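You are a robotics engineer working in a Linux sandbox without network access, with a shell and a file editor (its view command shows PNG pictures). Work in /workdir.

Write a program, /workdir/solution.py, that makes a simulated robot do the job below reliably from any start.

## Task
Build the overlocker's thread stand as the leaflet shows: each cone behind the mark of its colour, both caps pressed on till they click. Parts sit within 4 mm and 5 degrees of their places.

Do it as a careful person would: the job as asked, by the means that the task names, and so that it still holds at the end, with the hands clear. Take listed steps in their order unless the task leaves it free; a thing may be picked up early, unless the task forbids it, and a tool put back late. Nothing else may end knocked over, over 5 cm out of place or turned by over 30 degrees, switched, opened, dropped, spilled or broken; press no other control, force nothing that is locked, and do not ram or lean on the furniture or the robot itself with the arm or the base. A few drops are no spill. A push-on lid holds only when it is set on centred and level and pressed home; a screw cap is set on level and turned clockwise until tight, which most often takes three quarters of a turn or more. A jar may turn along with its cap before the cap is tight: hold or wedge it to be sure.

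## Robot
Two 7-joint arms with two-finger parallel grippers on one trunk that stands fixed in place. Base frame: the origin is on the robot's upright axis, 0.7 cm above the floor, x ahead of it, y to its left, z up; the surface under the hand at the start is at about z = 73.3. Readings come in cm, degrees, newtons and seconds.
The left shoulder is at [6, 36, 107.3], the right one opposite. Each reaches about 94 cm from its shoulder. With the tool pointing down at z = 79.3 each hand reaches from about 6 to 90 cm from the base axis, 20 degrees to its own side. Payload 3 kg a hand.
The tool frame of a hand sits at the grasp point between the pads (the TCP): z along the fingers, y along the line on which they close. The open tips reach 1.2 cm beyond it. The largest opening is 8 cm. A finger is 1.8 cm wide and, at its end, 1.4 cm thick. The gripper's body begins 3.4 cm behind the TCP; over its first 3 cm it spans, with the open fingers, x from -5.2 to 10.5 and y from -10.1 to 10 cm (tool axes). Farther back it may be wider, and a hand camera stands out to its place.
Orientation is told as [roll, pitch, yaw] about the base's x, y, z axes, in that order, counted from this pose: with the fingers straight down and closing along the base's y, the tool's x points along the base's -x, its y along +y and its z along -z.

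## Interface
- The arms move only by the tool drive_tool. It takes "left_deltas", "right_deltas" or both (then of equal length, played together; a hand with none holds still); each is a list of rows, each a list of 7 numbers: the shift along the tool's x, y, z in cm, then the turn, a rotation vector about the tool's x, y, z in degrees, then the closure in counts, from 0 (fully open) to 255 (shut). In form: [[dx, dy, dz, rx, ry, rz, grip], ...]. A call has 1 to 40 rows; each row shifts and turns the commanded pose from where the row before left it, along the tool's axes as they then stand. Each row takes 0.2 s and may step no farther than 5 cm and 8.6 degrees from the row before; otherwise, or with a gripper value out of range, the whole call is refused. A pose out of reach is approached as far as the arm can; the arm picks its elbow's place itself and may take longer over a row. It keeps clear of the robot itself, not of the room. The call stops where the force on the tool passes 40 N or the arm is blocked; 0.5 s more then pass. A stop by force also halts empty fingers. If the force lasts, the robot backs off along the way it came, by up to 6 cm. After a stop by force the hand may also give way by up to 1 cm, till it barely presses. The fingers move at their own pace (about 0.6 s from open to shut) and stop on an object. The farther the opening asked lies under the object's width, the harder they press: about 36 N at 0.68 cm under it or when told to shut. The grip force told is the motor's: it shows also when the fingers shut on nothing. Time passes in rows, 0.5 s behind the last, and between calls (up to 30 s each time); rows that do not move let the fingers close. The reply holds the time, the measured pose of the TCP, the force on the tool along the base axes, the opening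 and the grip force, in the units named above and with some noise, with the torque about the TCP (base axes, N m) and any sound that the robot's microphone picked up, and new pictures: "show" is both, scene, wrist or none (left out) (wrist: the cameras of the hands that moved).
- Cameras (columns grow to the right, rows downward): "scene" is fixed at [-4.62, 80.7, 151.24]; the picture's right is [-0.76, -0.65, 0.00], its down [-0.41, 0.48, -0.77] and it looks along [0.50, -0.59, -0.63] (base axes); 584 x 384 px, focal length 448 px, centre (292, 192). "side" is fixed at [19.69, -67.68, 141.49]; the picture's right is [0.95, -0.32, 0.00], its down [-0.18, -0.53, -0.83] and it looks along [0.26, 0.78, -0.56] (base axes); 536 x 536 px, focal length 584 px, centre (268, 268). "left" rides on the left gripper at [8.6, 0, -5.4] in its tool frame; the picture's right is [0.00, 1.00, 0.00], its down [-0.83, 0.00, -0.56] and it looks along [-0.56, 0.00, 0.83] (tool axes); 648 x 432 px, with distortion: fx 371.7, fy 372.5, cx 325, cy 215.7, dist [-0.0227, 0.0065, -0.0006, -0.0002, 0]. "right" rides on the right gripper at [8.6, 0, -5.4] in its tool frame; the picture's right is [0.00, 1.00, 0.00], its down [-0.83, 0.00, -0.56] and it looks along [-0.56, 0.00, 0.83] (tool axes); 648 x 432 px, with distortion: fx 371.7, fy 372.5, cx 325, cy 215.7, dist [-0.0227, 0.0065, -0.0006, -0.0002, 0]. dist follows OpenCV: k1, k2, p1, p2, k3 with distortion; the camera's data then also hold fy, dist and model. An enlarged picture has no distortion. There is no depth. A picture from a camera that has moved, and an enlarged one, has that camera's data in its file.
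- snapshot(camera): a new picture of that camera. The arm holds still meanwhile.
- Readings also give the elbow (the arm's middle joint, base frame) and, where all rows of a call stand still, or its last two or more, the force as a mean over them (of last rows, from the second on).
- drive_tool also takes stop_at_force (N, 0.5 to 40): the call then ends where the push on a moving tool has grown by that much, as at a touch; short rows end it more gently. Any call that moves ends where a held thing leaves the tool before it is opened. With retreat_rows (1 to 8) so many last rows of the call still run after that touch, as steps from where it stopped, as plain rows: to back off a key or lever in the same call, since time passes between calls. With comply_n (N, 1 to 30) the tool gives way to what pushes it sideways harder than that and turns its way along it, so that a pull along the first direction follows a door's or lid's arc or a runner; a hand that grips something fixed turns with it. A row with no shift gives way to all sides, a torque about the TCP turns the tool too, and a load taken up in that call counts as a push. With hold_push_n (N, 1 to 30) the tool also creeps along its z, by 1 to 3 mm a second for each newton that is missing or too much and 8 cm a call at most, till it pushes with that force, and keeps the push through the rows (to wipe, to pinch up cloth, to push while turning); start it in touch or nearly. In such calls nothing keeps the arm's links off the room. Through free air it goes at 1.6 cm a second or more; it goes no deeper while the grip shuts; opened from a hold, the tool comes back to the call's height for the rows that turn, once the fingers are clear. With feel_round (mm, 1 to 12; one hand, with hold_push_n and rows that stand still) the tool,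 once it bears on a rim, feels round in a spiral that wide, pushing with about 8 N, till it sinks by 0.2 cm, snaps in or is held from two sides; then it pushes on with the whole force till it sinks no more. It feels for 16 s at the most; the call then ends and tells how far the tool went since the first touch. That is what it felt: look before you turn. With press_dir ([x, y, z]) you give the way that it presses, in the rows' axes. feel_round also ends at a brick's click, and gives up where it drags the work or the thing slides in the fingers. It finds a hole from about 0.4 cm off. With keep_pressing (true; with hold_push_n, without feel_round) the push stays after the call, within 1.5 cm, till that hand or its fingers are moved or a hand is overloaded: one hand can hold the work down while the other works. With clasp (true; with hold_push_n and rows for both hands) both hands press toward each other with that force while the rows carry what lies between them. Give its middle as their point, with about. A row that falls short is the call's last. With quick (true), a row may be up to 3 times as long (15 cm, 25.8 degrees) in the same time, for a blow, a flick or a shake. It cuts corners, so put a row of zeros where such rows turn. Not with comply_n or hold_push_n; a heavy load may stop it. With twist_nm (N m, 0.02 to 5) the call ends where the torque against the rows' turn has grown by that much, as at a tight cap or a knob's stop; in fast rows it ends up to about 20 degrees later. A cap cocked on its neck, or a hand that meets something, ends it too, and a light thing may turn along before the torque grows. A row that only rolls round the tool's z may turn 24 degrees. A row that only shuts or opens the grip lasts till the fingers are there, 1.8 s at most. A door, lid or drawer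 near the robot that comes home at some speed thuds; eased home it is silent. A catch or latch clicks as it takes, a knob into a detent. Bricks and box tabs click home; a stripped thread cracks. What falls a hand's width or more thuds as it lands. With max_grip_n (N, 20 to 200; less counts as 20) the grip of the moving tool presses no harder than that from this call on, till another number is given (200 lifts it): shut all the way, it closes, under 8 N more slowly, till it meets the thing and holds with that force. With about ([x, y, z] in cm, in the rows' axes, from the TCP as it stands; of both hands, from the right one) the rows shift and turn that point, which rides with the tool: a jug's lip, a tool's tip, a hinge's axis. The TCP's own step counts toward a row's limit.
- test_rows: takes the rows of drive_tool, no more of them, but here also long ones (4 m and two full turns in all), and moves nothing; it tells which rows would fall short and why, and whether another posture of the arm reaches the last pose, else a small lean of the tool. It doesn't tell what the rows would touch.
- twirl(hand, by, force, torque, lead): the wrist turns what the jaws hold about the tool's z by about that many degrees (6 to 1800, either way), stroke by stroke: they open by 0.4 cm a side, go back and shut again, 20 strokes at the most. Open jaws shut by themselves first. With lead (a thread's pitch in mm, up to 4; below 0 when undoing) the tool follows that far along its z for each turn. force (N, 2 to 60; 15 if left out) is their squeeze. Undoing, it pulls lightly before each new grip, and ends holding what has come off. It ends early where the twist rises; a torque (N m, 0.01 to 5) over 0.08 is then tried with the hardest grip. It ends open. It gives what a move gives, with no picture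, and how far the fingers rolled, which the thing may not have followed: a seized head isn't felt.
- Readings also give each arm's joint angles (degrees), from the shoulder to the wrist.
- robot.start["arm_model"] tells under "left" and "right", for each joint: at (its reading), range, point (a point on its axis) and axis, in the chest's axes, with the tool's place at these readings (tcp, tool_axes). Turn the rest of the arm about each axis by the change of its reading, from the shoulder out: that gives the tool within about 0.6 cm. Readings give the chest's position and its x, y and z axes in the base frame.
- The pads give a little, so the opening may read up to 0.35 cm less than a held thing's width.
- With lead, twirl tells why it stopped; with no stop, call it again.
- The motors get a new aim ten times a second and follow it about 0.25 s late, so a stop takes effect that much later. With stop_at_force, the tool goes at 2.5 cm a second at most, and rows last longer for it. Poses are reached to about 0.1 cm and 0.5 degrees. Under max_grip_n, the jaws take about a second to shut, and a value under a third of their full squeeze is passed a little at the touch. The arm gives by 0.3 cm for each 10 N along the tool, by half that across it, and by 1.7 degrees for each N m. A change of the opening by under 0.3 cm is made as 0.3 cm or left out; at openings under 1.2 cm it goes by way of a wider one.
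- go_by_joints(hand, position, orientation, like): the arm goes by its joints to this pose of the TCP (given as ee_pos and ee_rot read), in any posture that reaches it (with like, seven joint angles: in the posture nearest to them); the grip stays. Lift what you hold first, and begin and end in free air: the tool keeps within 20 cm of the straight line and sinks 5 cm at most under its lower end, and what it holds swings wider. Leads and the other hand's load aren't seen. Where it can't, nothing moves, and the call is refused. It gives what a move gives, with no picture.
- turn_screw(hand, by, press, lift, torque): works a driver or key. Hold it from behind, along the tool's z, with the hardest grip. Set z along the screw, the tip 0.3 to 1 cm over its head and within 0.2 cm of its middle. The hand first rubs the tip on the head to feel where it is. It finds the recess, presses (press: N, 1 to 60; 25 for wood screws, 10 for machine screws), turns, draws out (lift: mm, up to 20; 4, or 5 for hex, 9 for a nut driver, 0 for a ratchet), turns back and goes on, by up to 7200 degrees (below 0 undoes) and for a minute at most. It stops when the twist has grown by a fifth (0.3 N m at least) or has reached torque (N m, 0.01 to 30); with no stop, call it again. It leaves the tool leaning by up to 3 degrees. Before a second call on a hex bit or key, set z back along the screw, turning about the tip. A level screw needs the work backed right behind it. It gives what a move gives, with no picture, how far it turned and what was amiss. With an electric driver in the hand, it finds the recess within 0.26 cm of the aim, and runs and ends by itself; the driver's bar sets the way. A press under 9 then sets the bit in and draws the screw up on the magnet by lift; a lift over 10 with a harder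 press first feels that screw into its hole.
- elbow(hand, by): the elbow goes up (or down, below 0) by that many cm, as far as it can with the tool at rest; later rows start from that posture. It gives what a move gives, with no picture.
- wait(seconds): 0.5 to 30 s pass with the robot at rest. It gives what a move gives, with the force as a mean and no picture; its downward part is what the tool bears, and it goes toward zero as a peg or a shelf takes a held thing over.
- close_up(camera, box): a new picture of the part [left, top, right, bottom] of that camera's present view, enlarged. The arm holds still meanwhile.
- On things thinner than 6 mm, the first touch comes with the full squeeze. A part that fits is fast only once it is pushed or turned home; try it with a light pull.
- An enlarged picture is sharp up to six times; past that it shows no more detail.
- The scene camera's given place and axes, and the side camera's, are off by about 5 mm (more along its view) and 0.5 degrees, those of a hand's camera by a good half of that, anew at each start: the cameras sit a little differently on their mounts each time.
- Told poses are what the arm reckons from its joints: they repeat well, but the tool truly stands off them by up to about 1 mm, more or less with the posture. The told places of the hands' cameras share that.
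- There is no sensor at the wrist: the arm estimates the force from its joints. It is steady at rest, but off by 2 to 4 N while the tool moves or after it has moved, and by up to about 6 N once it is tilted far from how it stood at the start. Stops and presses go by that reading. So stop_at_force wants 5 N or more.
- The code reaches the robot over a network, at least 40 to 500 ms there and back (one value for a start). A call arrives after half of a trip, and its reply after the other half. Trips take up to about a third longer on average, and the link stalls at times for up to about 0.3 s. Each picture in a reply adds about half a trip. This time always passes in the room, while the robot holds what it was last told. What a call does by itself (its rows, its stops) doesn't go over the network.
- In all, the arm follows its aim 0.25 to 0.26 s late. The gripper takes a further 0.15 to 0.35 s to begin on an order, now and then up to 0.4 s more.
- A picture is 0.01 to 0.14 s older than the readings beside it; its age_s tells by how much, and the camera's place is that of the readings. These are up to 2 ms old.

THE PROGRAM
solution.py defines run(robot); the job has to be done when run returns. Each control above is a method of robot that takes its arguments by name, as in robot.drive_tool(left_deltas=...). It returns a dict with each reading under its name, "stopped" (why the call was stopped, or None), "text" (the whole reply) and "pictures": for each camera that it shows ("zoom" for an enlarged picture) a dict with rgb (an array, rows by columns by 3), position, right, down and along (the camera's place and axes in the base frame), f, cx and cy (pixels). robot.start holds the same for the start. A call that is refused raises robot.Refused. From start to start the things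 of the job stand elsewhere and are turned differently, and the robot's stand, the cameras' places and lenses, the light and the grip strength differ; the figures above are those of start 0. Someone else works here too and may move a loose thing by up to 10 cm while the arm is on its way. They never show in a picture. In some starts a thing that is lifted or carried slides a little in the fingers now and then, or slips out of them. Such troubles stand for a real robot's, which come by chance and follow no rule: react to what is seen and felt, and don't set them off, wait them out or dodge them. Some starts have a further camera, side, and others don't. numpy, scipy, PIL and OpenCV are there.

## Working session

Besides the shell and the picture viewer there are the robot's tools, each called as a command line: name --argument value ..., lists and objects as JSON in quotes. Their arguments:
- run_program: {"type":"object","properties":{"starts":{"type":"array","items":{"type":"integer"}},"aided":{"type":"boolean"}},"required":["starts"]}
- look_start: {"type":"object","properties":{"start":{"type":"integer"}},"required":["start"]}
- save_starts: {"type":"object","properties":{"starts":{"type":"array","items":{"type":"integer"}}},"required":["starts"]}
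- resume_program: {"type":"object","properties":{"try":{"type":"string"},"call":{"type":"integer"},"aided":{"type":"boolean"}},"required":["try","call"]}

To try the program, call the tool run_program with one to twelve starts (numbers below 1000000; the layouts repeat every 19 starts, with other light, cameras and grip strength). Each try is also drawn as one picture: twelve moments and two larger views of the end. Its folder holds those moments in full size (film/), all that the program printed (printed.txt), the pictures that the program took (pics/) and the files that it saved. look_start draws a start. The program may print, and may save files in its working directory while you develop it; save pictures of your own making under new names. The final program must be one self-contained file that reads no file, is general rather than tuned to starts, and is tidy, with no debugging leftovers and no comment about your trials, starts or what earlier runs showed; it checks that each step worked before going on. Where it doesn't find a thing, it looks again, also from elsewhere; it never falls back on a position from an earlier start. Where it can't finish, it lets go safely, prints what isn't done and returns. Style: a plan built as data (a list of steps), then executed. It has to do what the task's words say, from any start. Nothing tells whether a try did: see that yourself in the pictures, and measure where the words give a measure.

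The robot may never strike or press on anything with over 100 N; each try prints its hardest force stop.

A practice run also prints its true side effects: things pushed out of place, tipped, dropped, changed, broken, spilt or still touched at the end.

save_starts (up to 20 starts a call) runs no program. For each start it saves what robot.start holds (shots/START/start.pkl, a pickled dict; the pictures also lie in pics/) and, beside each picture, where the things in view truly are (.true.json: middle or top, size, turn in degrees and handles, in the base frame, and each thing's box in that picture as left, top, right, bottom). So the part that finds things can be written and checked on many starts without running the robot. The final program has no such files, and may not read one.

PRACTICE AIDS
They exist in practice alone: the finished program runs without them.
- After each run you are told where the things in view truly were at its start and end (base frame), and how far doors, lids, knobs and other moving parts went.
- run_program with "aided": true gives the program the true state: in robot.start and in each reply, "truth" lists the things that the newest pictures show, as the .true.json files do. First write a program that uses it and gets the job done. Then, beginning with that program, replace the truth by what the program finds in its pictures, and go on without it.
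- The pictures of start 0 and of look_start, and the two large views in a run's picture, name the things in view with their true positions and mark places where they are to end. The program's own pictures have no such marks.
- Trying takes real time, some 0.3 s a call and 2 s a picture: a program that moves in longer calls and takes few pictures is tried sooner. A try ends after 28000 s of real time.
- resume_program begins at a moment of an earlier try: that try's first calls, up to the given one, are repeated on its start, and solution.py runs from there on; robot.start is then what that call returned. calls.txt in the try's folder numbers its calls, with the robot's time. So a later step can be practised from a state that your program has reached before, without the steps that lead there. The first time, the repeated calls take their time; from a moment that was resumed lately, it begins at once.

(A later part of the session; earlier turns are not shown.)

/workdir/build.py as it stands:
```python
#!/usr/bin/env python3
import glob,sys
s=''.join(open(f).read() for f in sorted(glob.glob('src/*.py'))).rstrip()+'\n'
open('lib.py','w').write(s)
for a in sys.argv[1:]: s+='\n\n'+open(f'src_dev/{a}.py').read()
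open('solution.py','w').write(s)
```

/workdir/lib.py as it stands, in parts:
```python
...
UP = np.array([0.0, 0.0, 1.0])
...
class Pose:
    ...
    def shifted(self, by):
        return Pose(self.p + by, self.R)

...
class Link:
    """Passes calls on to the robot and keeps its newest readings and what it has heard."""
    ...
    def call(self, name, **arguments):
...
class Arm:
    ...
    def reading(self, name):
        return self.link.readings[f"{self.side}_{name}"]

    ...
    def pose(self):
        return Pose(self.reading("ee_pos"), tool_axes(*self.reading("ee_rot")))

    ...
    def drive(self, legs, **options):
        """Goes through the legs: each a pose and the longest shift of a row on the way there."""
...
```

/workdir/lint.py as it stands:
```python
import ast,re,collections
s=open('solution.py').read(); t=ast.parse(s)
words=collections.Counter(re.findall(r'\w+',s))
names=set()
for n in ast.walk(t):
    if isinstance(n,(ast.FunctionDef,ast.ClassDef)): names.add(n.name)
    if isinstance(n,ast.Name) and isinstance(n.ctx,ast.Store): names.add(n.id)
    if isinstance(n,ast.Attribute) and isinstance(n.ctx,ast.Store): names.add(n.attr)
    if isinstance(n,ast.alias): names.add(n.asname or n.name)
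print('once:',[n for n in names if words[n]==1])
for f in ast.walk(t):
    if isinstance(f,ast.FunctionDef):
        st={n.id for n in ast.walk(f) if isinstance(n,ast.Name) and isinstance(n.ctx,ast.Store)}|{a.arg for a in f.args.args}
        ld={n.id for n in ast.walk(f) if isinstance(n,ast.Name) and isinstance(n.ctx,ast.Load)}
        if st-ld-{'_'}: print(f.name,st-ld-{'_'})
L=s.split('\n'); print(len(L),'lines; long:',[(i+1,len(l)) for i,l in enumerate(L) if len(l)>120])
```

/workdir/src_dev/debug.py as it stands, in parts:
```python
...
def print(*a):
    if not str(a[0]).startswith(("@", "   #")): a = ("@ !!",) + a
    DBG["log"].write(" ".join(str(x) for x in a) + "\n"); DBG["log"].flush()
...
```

View /workdir/v/m.png

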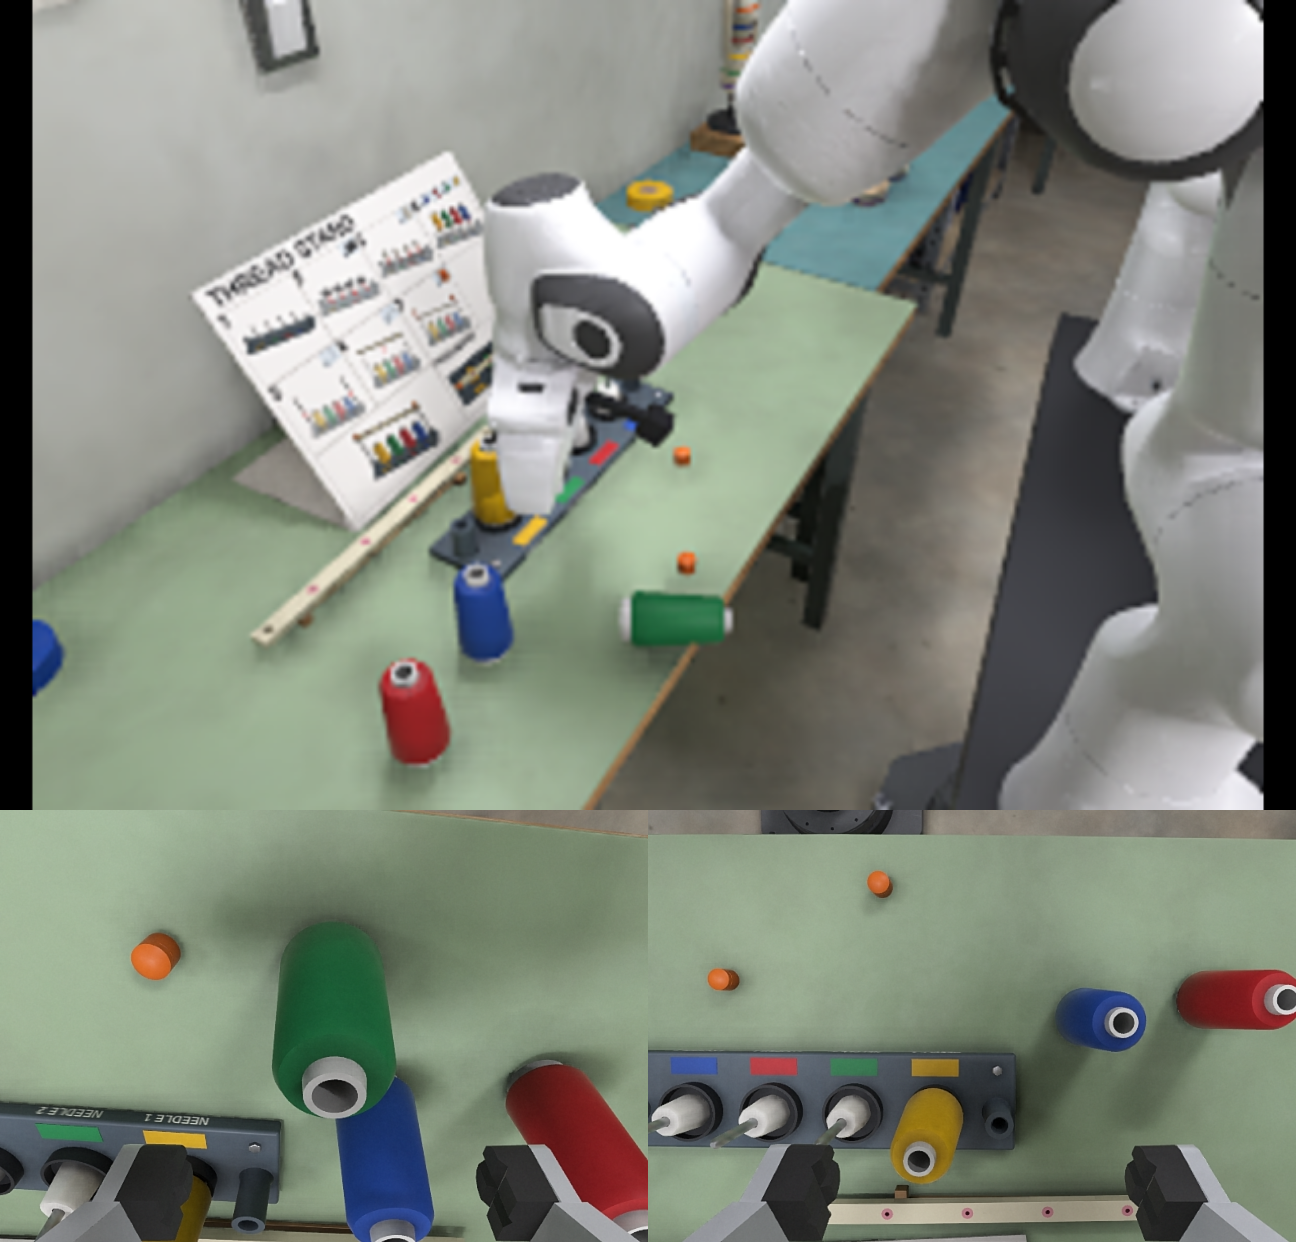

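```bash
cd /workdir && cat > t36.py <<'E'
import re,glob,numpy as np
np.set_printoptions(precision=1,suppress=True)
num=lambda s:np.array([float(x) for x in re.findall(r'-?\d+\.?\d*',s)])
for f in sorted(glob.glob('runs/0*/log.txt')):
    L=open(f).read().split('\n'); st=None
    for i,l in enumerate(L):
        if l.startswith('@ stand [') and st is None: st=num(l)[:4]
        if 'STOP' in l and 'no longer' in l or ('STOP' in l and i+2<len(L) and 'slipped' in L[i+1]):
            a=re.findall(r'\[([^\]]*)\]',l); p,rot=num(a[0]),num(a[1])
            prev=[x for x in L[:i] if x.startswith('   #')][-1]; p0=num(re.findall(r'\[([^\]]*)\]',prev)[0])
            what=L[i+1][5:30]
            ex=next((x for x in L[i:i+200] if x.startswith('@ take')),'')
            q=num(re.findall(r'\[([^\]]*)\]',ex)[0]) if ex else np.full(3,np.nan)
            print(f[5:-8],what.ljust(25),'h',round(p[2]-st[2]+1.4,1),'moved',(p-p0),'rot',rot,'found-stop',(q-p)[:2],re.findall(r'tilt \d+',ex))
E
python3 t36.py; grep -h "STOP" runs/022_start1902/log.txt | grep -i -E "finger|left the|slip" | cut -c120-400 | head -3; grep -n "hold_at\|^CONE\|^CAP\|^ADAPTER\|^DISH\|^MAST\|^RAIL" -A1 src/3_things.py | head -50
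```

```text
007_start6 dish on pin 4: the dish h h 22.1 moved [-1.2 21.7 15.1] rot [ 0.3 11.8 10.2] found-stop [-21.1  18. ] []
009_start1 adapter on pin 4: the ada h 15.5 moved [-0.5  3.1  9.2] rot [  0.  -11.5 -21.3] found-stop [-4.5 -1.8] ['tilt 96']
010_start40 dish on pin 1: the dish h h 15.3 moved [23.5 34.1 10.2] rot [ 0.3 11.8  7.2] found-stop [-6.8  5.1] ['tilt 21']
010_start43 dish on pin 4: the dish h h 16.3 moved [ 1.4  2.8 11.2] rot [-0.1 11.5  8.1] found-stop [1.1 0.3] ['tilt 0']
011_start41 adapter on pin 2: the ada h 7.6 moved [10.9  8.4  1.3] rot [ -0.2  11.8 -29. ] found-stop [-1.8 -1.6] ['tilt 0']
011_start41 guide rail: the rail has  h 4.9 moved [0.  0.  2.3] rot [ 0. 24. 93.] found-stop [ 0.1 -0.1] ['tilt 7']
011_start43 dish on pin 2: the dish h h 11.0 moved [-0.   0.1  5.9] rot [ -0.2 -12.  -69.7] found-stop [-0. -0.] ['tilt 0']
012_start57 red cone: the cone has sl h 11.7 moved [0.  0.  0.2] rot [-0.1  0.  29.7] found-stop [ 0.4 -0.8] ['tilt 0']
013_start63 adapter on pin 3: the ada h 16.2 moved [ 0.  0. 10.] rot [-0.1  0.  30.1] found-stop [ 0.6 -0.1] ['tilt 0']
013_start64 adapter on pin 1: the ada h 5.0 moved [-0.4 -1.  -1.5] rot [ 0.  48.1 54.9] found-stop [6.4 2. ] ['tilt 95']
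013_start76 adapter on pin 3: the ada h 6.7 moved [-6.9  5.9  0.5] rot [-0.2 11.2 24.5] found-stop [ 2.  -2.6] ['tilt 0']
013_start78 right cap: the cap has sl h 13.4 moved [ 5.6 -5.3  8.5] rot [-0.1 -0.2 39.5] found-stop [1.  5.5] ['tilt 92']
022_start1902 blue cone: the cone has s h 11.7 moved [0.  0.  0.2] rot [-0.1  0.1 30. ] found-stop [0.  0.1] ['tilt 0']
022_start1905 adapter on pin 1: the ada h 9.2 moved [14.7  0.2  2.8] rot [ 0.2 12.   7.1] found-stop [-9.   3.2] ['tilt 0']
022_start1914 dish on pin 4: the dish h h 19.8 moved [-4.2  3.5 14.7] rot [  2.  -20.5  80. ] found-stop [ 1.6 -1.2] ['tilt 174']
022_start1914 left mast: the mast has s h 33.6 moved [5.3 6.2 8. ] rot [ -0.3 -12.4  -2.6] found-stop [3.6 1.6] ['tilt 90']
022_start1916 dish on pin 4: the dish h h 13.3 moved [2.5 4.2 5.8] rot [ -0.1 -11.2  27. ] found-stop [-5.  -1.3] ['tilt 0']
022_start1916 adapter on pin 3: the ada h 14.5 moved [15.5  0.9  8.2] rot [-0.1 24.1  9.2] found-stop [-10.5  -0.4] ['tilt 95']
022_start3806 guide rail: the rail has  h 19.4 moved [ 0.  -0.6 13.4] rot [ -0.2  23.9 104.4] found-stop [ 1.2 -0.8] ['tilt 0']
TOP stopped in row 6 (left hand): the held thing left the tool; the commanded pose is now the measured one 
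8:DISH_FLOOR = 0.4
9:MAST_SHOULDER, MAST_LENGTH = 16.5, 18.6
10-BLOCK_SIZE, BLOCK_HOLES_Y, BLOCK_FLOOR = (3.6, 11.0, 3.4), (3.2, -3.2), 0.4
11:RAIL_SIZE, RAIL_REST_HEIGHT = (2.0, 37.0, 1.0), 1.2
12-LEAFLET_SIZE, LEAFLET_LEAN = (42.0, 29.7), Pose(R=turn([0, 25, 0]))
--
46:    hold_at: tuple      # the TCP's height over its foot as it stands, lies or stands on its head
47-    tilts: tuple        # the tilts at which it can be let go on the table, the best first
--
52:        return max(self.height - self.hold_at[0], 0)
53-
--
55:DISH = Kind("dish",
56-            Shape([rings((2.6, 0), (2.7, 0.1), (2.7, 1.2))],
--
59:            radius=2.7, height=1.2, areas=(6, 45), widths=(4.8, 5.7), hold_at=(1.4, 0.9, 0.6),
60-            tilts=(0, 20, 45, 70, 97))
61:ADAPTER = Kind("adapter",
62-               Shape([rings((1.65, 0), (1.36, 2.92), (1.19, 3.2))],
--
64:               radius=1.6, height=3.2, areas=(1.5, 20), widths=(2.2, 3.4), hold_at=(2.8, 2.0, 1.0),
65-               tilts=(0, 12, 24, 96, 110))
66:CONE = Kind("cone",
67-            Shape([rings((2.3, 0.62), (2.7, 1.33), (2.18, 9.16), (1.9, 9.68))],
--
69:            radius=2.7, height=10.5, areas=(7, 110), widths=(4.0, 5.6), hold_at=(8.0, 8.0, 2.4),
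70-            tilts=(0, 8, 94))
71:MAST = Kind("mast",
72-            Shape([rings((0.6, 0), (0.6, MAST_SHOULDER)),
--
75:            radius=0.6, height=MAST_LENGTH, areas=(6, 30), widths=(0.7, 1.5), hold_at=(15.7, 10.5, 10.5),
76-            tilts=(0, 90))
--
78:MAST_CORE, MAST_CORE_RISE = Shape([piece * [0.7, 0.7, 1] for piece in MAST.shape.pieces]), 0.18
79:RAIL = Kind("rail",
80-            Shape(loops=box_loops(RAIL_SIZE) + [(ring(0.5, z, 24, (0, y)), (2 * z - 1) * UP)
--
82:            radius=1.0, height=1.0, areas=(12, 160), widths=(0.6, 2.4), hold_at=(1.38, 0.5, 0.5),
83-            tilts=(0, 25, 48))
84:CAP = Kind("cap",
85-           Shape([rings((0.95, 0), (1.0, 0.06), (1.0, 1.6), (0.42, 2.03))],
--
87:           radius=1.0, height=2.0, areas=(1.2, 9), widths=(1.5, 2.3), hold_at=(1.45, 1.1, 0.6),
88-           tilts=(0, 12, 24, 90, 104))
```

```bash
cd /workdir && cat > src_dev/fall.py <<'E'
EXTRA, STEP, WAY, NAME = 0.5, 2.0, [0.715, -0.70, 0], "overlock cone"
def run(robot):
    link = Link(robot); arm = Arm(link, "left"); arm.opening = 0
    p0 = arm.pose.p.copy()
    def show(r):
        ts = [t for t in r.get("truth") or [] if t["name"] == NAME]
        t = min(ts, key=lambda t: norm(np.array(t["centre"][:2]) - p0[:2] - 4 * np.array(WAY[:2]))) if ts else None
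        print(r.get("time_s"), arm.pose.p, arm.reading("ee_rot"), arm.width, r.get("stopped"), t and (t["centre"], t["tilt"]))
    show(robot.start)
    a = arm.command.shifted(UP * EXTRA)
    show(arm.drive([(a, 2.3), (a, 2.3), (a.shifted(np.array(WAY) * 11), STEP)], show="both"))
    for _ in range(3):
        show(link.call("snapshot", camera="scene"))
E
./build.py fall
```

```text
(no output)
```

resume_program --try "024_start190005" --call 295 --aided true

```text
start 190005: the program ran to its end; ended at 709 s after 4 calls; force stops 0; side effects: stand cone green is still touched; picture: runs/025_start190005/film.png
truly, at the start (base frame, cm): cone dish middle [60.7, -28.1, 75.3], turned -154.0 degrees; cone adapter middle [48.2, 5.0, 76.3], turned 109.0 degrees; overlock cone middle [69.9, 52.9, 80.0], turned -66.0 degrees; cone dish middle [48.3, -19.0, 75.3], turned -43.0 degrees; cone adapter middle [55.2, 14.1, 76.3], turned -123.0 degrees; overlock cone middle [50.9, 39.3, 80.0], turned -139.0 degrees; cone dish middle [74.5, 9.5, 75.3], turned 119.0 degrees; cone adapter middle [44.6, 26.5, 76.3], turned 117.0 degrees; overlock cone middle [59.9, 53.7, 80.0], turned -70.0 degrees; cone dish middle [72.9, -4.9, 75.3], turned 73.0 degrees; cone adapter middle [56.2, -6.9, 76.3], turned 19.0 degrees; overlock cone middle [60.7, 42.2, 80.0], turned 178.0 degrees; stand mast middle [71.3, -11.9, 84.4], turned -95.0 degrees; stand mast middle [70.7, -18.2, 84.4], turned -95.0 degrees; thread guide rail middle [78.5, 33.8, 76.4], turned -94.0 degrees; mast cap middle [50.3, 30.0, 75.7], turned 95.0 degrees
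truly, at the end (base frame, cm): cone dish middle [66.6, 4.9, 76.7], turned -176.0 degrees; cone adapter middle [67.3, 12.5, 78.1], turned 147.0 degrees; overlock cone middle [68.5, 27.7, 81.8], turned -86.0 degrees; cone dish middle [67.3, 12.5, 76.7], turned -3.0 degrees; cone adapter middle [67.9, 20.1, 78.1], turned -83.0 degrees; overlock cone middle [58.8, 31.6, 84.0], turned -138.0 degrees; cone dish middle [68.6, 27.7, 76.7], turned 177.0 degrees; cone adapter middle [68.5, 27.6, 78.1], turned 141.0 degrees; overlock cone middle [59.9, 53.7, 80.0], turned -70.0 degrees; cone dish middle [67.9, 20.2, 76.7], turned 143.0 degrees; cone adapter middle [66.7, 4.9, 78.1], turned 44.0 degrees; overlock cone middle [60.7, 42.2, 80.0], turned 178.0 degrees; stand mast middle [71.3, -11.9, 84.4], turned -95.0 degrees; stand mast middle [70.7, -18.2, 84.4], turned -95.0 degrees; thread guide rail middle [78.5, 33.8, 76.4], turned -94.0 degrees; mast cap middle [50.3, 30.0, 75.7], turned 95.0 degrees
705.3 [50.97 39.2  86.25] [-0.1, 0.1, -0.1] 4.5 None ([50.9, 39.3, 83.5], 0)
707.6 [58.82 31.48 86.73] [-0.1, 0.1, -0.1] 4.5 None ([58.8, 31.5, 84.0], 0)
None [58.82 31.48 86.73] [-0.1, 0.1, -0.1] 4.5 None ([58.8, 31.6, 84.0], 0)
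None [58.82 31.48 86.73] [-0.1, 0.1, -0.1] 4.5 None ([58.8, 31.6, 84.0], 0)
None [58.82 31.48 86.73] [-0.1, 0.1, -0.1] 4.5 None ([58.8, 31.6, 84.0], 0)
```

```bash
cd /workdir && cat > src_dev/fall.py <<'E'
def run(robot):
    s = robot.start
    print(s["time_s"], s["left_ee_pos"], s["left_ee_rot"], s["left_gripper_width"], s["left_finger_force"], s["stopped"])
    for _ in range(3):
        r = robot.snapshot(camera="scene")
        print([(t["name"][-4:], t["centre"], t["tilt"]) for t in r["truth"] if t["name"] in ("overlock cone", "mast cap") and t["tilt"] > 3])
E
./build.py fall
```

```text
(no output)
```

resume_program --try "024_start190005" --call 296 --aided true

```text
start 190005: the program ran to its end; ended at 714 s after 3 calls; force stops 0; side effects: stand cone green is still touched; picture: runs/026_start190005/film.png
truly, at the start (base frame, cm): cone dish middle [60.7, -28.1, 75.3], turned -154.0 degrees; cone adapter middle [48.2, 5.0, 76.3], turned 109.0 degrees; overlock cone middle [69.9, 52.9, 80.0], turned -66.0 degrees; cone dish middle [48.3, -19.0, 75.3], turned -43.0 degrees; cone adapter middle [55.2, 14.1, 76.3], turned -123.0 degrees; overlock cone middle [50.9, 39.3, 80.0], turned -139.0 degrees; cone dish middle [74.5, 9.5, 75.3], turned 119.0 degrees; cone adapter middle [44.6, 26.5, 76.3], turned 117.0 degrees; overlock cone middle [59.9, 53.7, 80.0], turned -70.0 degrees; cone dish middle [72.9, -4.9, 75.3], turned 73.0 degrees; cone adapter middle [56.2, -6.9, 76.3], turned 19.0 degrees; overlock cone middle [60.7, 42.2, 80.0], turned 178.0 degrees; stand mast middle [71.3, -11.9, 84.4], turned -95.0 degrees; stand mast middle [70.7, -18.2, 84.4], turned -95.0 degrees; thread guide rail middle [78.5, 33.8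, 76.4], turned -94.0 degrees; mast cap middle [50.3, 30.0, 75.7], turned 95.0 degrees
truly, at the end (base frame, cm): cone dish middle [66.6, 4.9, 76.7], turned -176.0 degrees; cone adapter middle [67.3, 12.5, 78.1], turned 147.0 degrees; overlock cone middle [68.5, 27.7, 81.8], turned -86.0 degrees; cone dish middle [67.3, 12.5, 76.7], turned -3.0 degrees; cone adapter middle [67.9, 20.1, 78.1], turned -83.0 degrees; overlock cone middle [67.9, 20.2, 94.5], turned -98.0 degrees; cone dish middle [68.6, 27.7, 76.7], turned 177.0 degrees; overlock cone middle [59.9, 53.7, 80.0], turned -70.0 degrees; cone dish middle [67.9, 20.2, 76.7], turned 143.0 degrees; cone adapter middle [66.7, 4.9, 78.1], turned 44.0 degrees; overlock cone middle [60.7, 42.2, 80.0], turned 178.0 degrees; stand mast middle [71.3, -11.9, 84.4], turned -95.0 degrees; stand mast middle [70.7, -18.2, 84.4], turned -95.0 degrees; thread guide rail middle [78.5, 33.8, 76.4], turned -94.0 degrees; mast cap middle [50.3, 30.0, 75.7], turned 95.0 degrees; mast cap middle [54.6, 8.8, 75.7], turned 40.0 degrees
truly, parts that move: light switch rocker turns from -7 (shut) to 7 (open) degrees: 7 at the start, 7 to 7 on the way, 7 at the end
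713.2 [67.93, 20.05, 97.27] [-0.2, 0.0, 39.9] 4.5 29.9 None
[]
[]
[]
```

resume_program --try "023_start7605" --call 353 --aided true

```text
start 7605: the program ran to its end; ended at 755 s after 3 calls; force stops 0; side effects: stand cap0 on the floor; picture: runs/027_start7605/film.png
truly, at the start (base frame, cm): cone dish middle [50.3, -32.2, 73.8], turned -154.0 degrees; cone adapter middle [37.9, 0.8, 74.8], turned 109.0 degrees; overlock cone middle [59.4, 48.8, 78.5], turned -66.0 degrees; cone dish middle [37.9, -23.1, 73.8], turned -43.0 degrees; cone adapter middle [44.8, 9.9, 74.8], turned -123.0 degrees; overlock cone middle [40.5, 35.1, 78.5], turned -139.0 degrees; cone dish middle [64.2, 5.4, 73.8], turned 119.0 degrees; cone adapter middle [34.2, 22.4, 74.8], turned 117.0 degrees; overlock cone middle [49.5, 49.6, 78.5], turned -70.0 degrees; cone dish middle [62.5, -9.0, 73.8], turned 73.0 degrees; cone adapter middle [45.8, -11.0, 74.8], turned 19.0 degrees; overlock cone middle [50.3, 38.1, 78.5], turned 178.0 degrees; stand mast middle [60.9, -16.0, 82.9], turned -95.0 degrees; stand mast middle [60.4, -22.4, 82.9], turned -95.0 degrees; thread guide rail middle [68.2, 29.7, 74.9], turned -94.0 degrees; mast cap middle [39.9, 25.8, 74.2], turned 95.0 degrees
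truly, at the end (base frame, cm): cone dish middle [56.3, 0.8, 75.2], turned -174.0 degrees; cone adapter middle [56.9, 8.4, 76.6], turned 54.0 degrees; overlock cone middle [58.2, 23.5, 80.3], turned -86.0 degrees; cone dish middle [56.9, 8.4, 75.2], turned 12.0 degrees; cone adapter middle [57.5, 16.0, 76.6], turned -173.0 degrees; overlock cone middle [57.6, 16.0, 80.3], turned -97.0 degrees; cone dish middle [58.2, 23.6, 75.2], turned 111.0 degrees; cone adapter middle [58.1, 23.6, 76.6], turned 52.0 degrees; overlock cone middle [56.9, 8.5, 80.3], turned -150.0 degrees; cone dish middle [57.6, 16.0, 75.2], turned -37.0 degrees; cone adapter middle [56.3, 0.8, 76.6], turned -16.0 degrees; overlock cone middle [56.3, 0.8, 80.3], turned 126.0 degrees; stand mast middle [58.6, 29.3, 83.9], turned -44.0 degrees; stand mast middle [55.8, -4.9, 83.9], turned -108.0 degrees; thread guide rail middle [57.2, 12.3, 91.6], turned -95.0 degrees; mast cap middle [15.6, 29.0, 0.8], turned 113.0 degrees
754.3 [47.0, 26.42, 90.65] [0.3, 11.6, -5.0] 0.0 20.3 stopped in row 14 (left hand): the held thing left the tool; the commanded pose is now the measured one
[(' cap', [23.2, 28.0, 8.6], 41)]
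[(' cap', [22.7, 28.0, 12.8], 25)]
[(' cap', [22.3, 28.0, 0.4], 9)]
```

```bash
cd /workdir && ./build.py && cmp solution.py old/v7/solution.py && ls runs/023_start7601/pics | grep png | sed -n 68,100p | tr '\n' ' '; python3 - <<'E'
import cv2,numpy as np,glob,json
def row(d,ns):
    out=[]
    for n in ns:
        f=glob.glob(f'runs/{d}/pics/{n}_*.png')[0]; im=cv2.resize(cv2.imread(f),(432,288)); cv2.putText(im,f'{d[-4:]} {n}',(5,20),0,.6,(0,0,255),2); out.append(im)
    return np.hstack(out)
ns=sorted(int(f.split('/')[-1][:3]) for f in glob.glob('runs/023_start7601/pics/*.png'))
ns=[n for n in ns if 280<n<335]; print(ns)
cv2.imwrite('v/m.png',np.vstack([row('023_start7605',(287,298,300)),row('023_start7601',ns[0:3]),row('023_start7601',ns[3:6]),row('023_start7601',ns[6:9])]))
E
```

```text
285_left.png 296_left.png 298_left.png 300_left.png 302_left.png 305_left.png 312_left.png 315_left.png 324_left.png 326_left.png 333_left.png 337_left.png 345_left.png 348_right.png 356_right.png 357_zoom.png 360_right.png 361_zoom.png 370_right.png 372_right.png 379_right.png 380_zoom.png 383_right.png 384_zoom.png 391_right.png 394_left.png 400_left.png 402_left.png 409_left.png 411_left.png 417_left.png 419_left.png 426_left.png [282, 285, 296, 298, 300, 302, 305, 312, 315, 324, 326, 333]
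```

View /workdir/v/m.png

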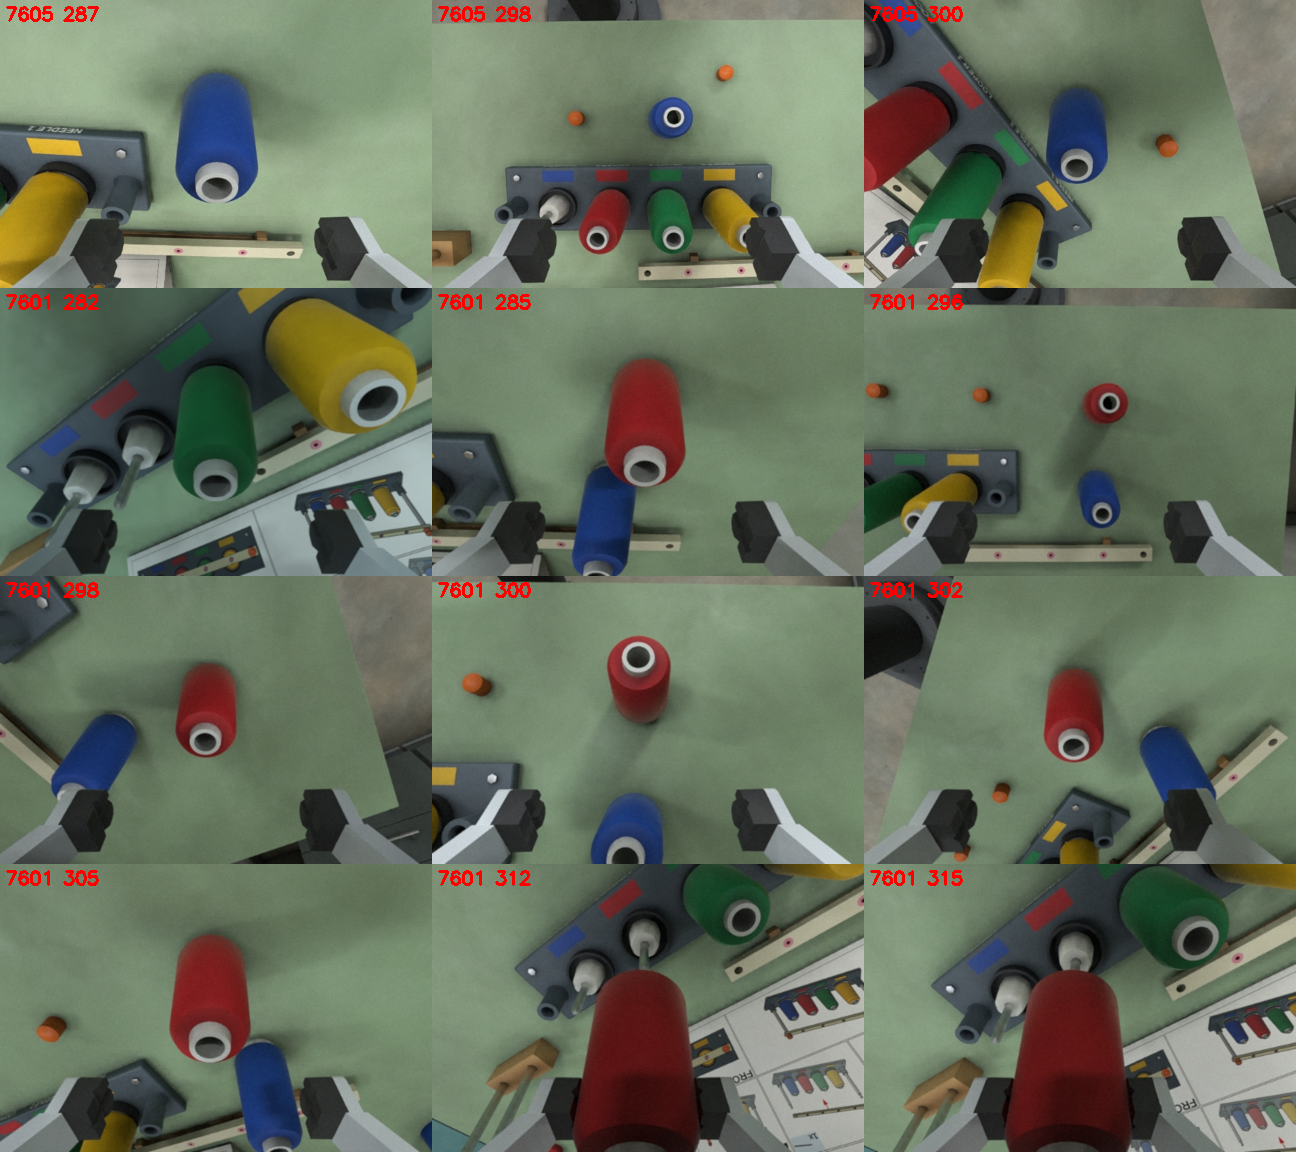

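View /workdir/v/ends0.png

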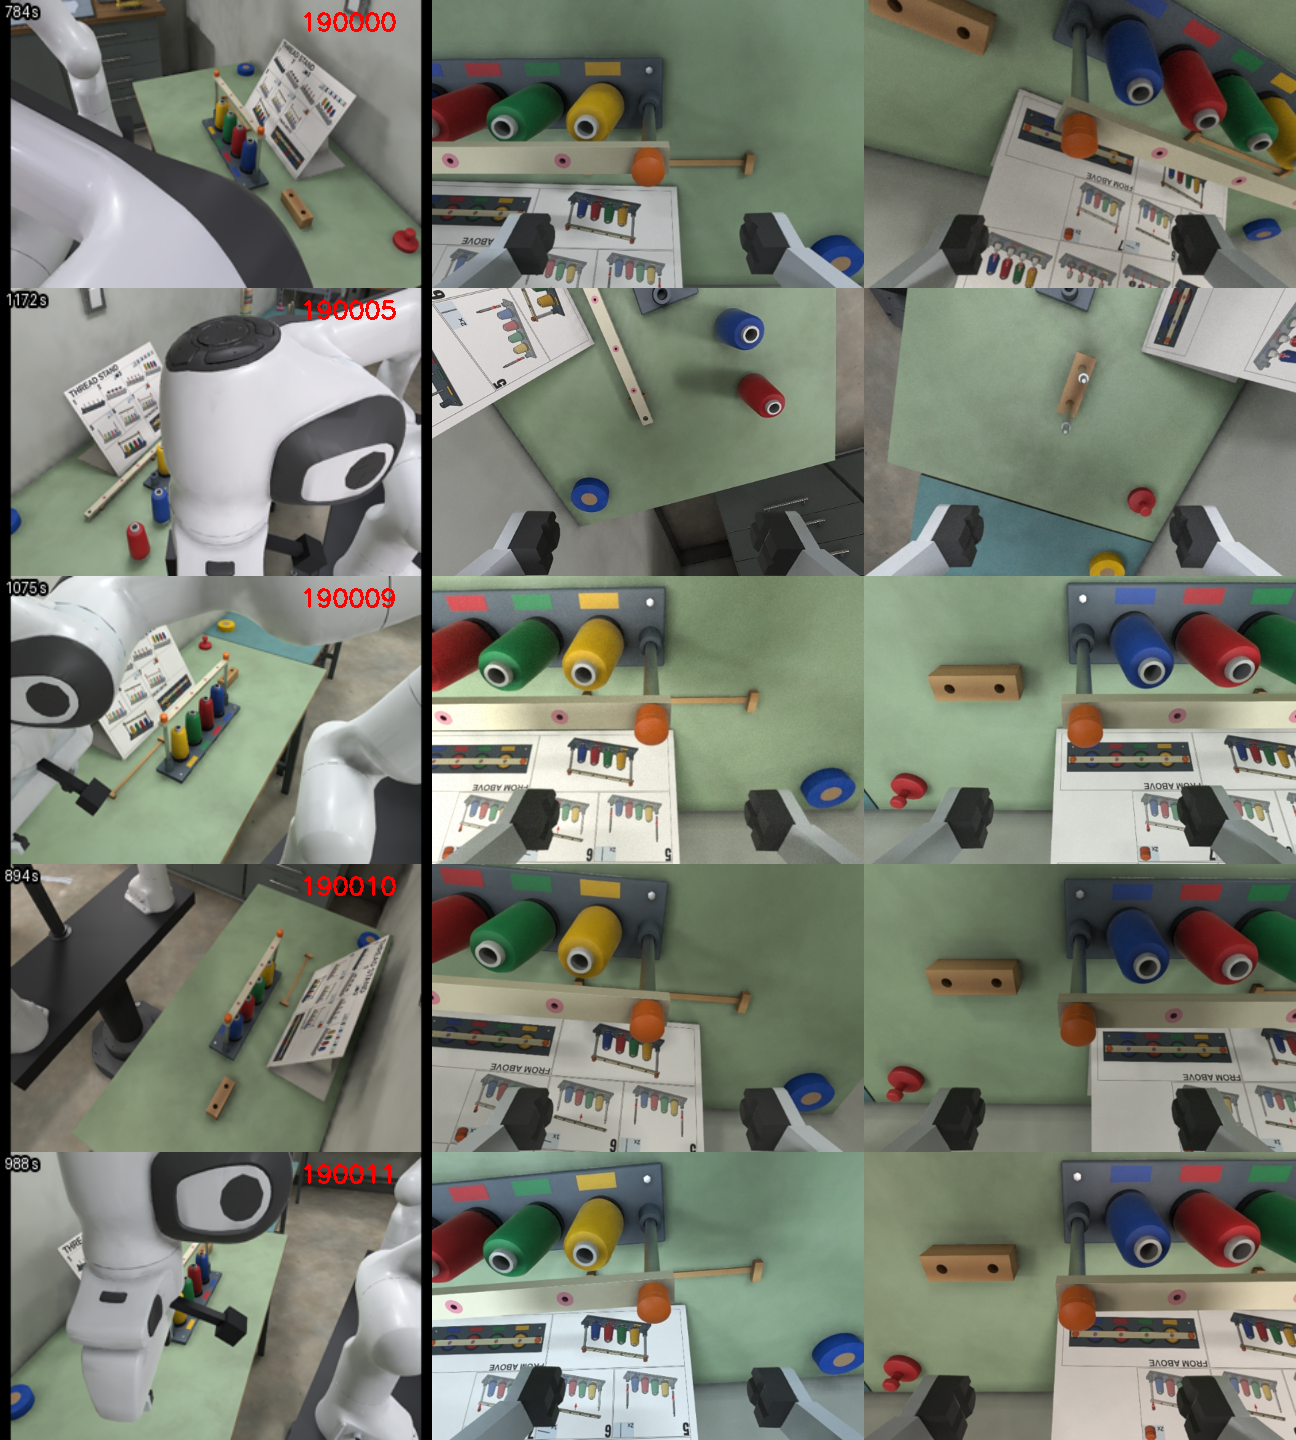

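View /workdir/v/ends1.png

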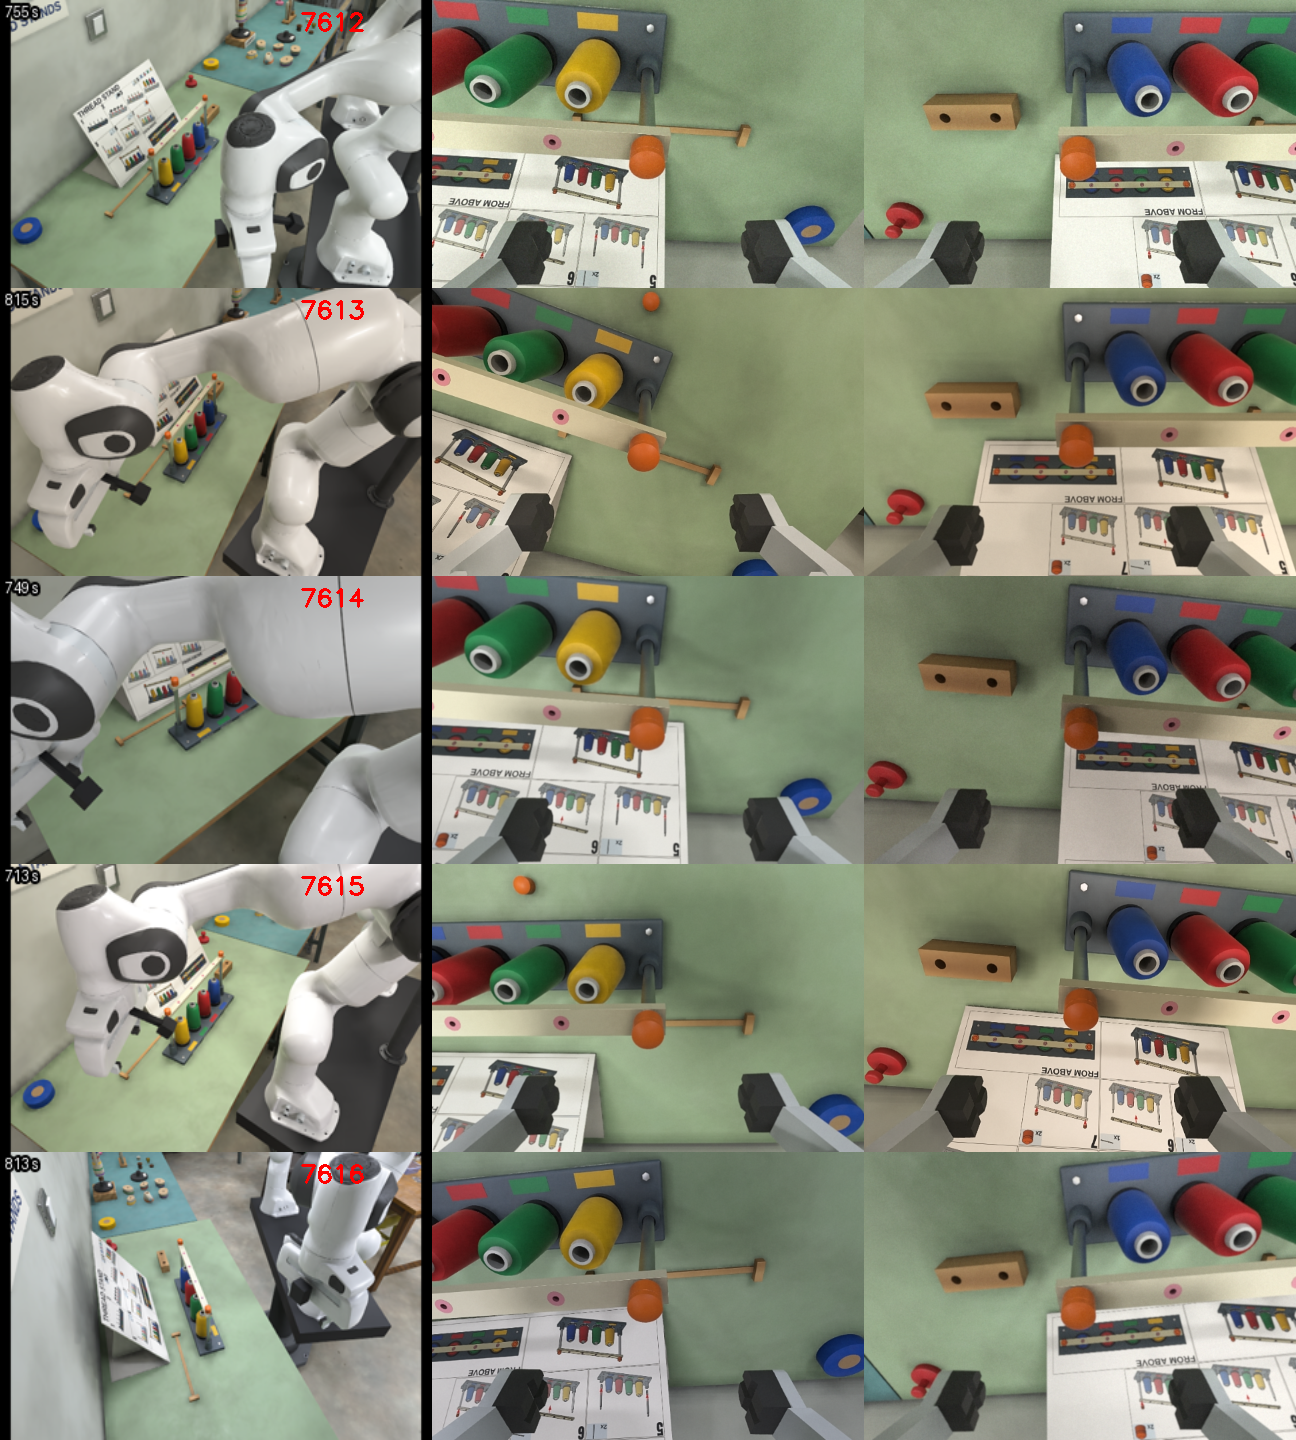

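View /workdir/v/ends2.png

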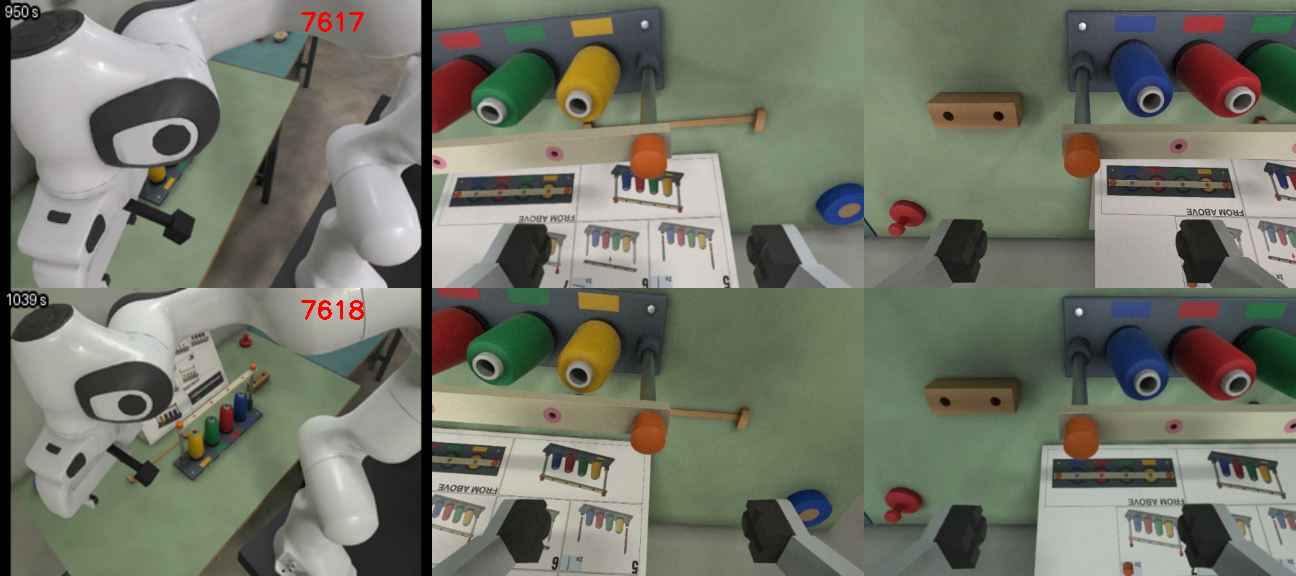

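```bash
cd /workdir && python3 - <<'E'
import cv2,numpy as np,glob
fs=sorted(glob.glob('runs/024_start7618/pics/*.png'))
z=next(i for i,f in enumerate(fs) if 'zoom' in f)
ims=[cv2.resize(cv2.imread(f),(432,288)) for f in fs[z-8:z-2]]
cv2.imwrite('v/m.png',np.vstack([np.hstack(ims[:3]),np.hstack(ims[3:])]))
E
cmp solution.py old/v7/solution.py && echo same; python3 lint.py; grep -n -i -E "open\(|pickle|truth|imwrite|trial|debug|DBG|start [0-9]|run [0-9]|sleep|\.wait|\"wait\"" solution.py; grep -n "print(" solution.py
```

```text
same
once: ['__mul__', 'run', '__call__']
1935 lines; long: []
1908:                print(f"{step.name}: {trouble}")
1928:        print(f"Nothing is done: {trouble}")
1932:            print("Not done:", ", ".join(left.name for left in plan[done:]))
```

View /workdir/v/m.png

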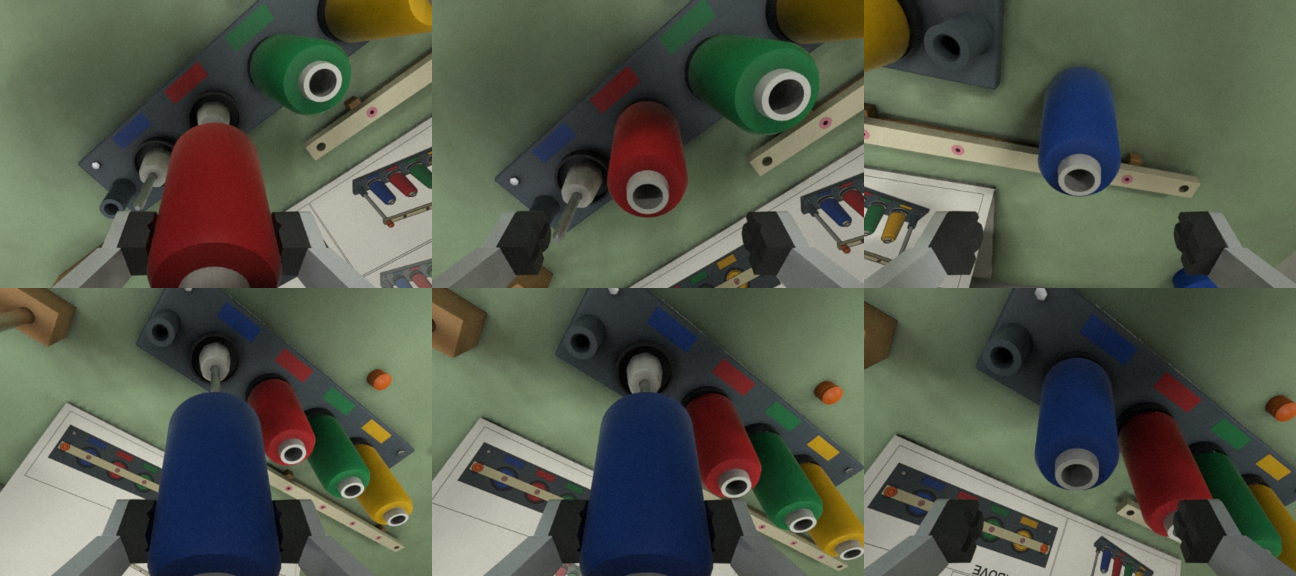

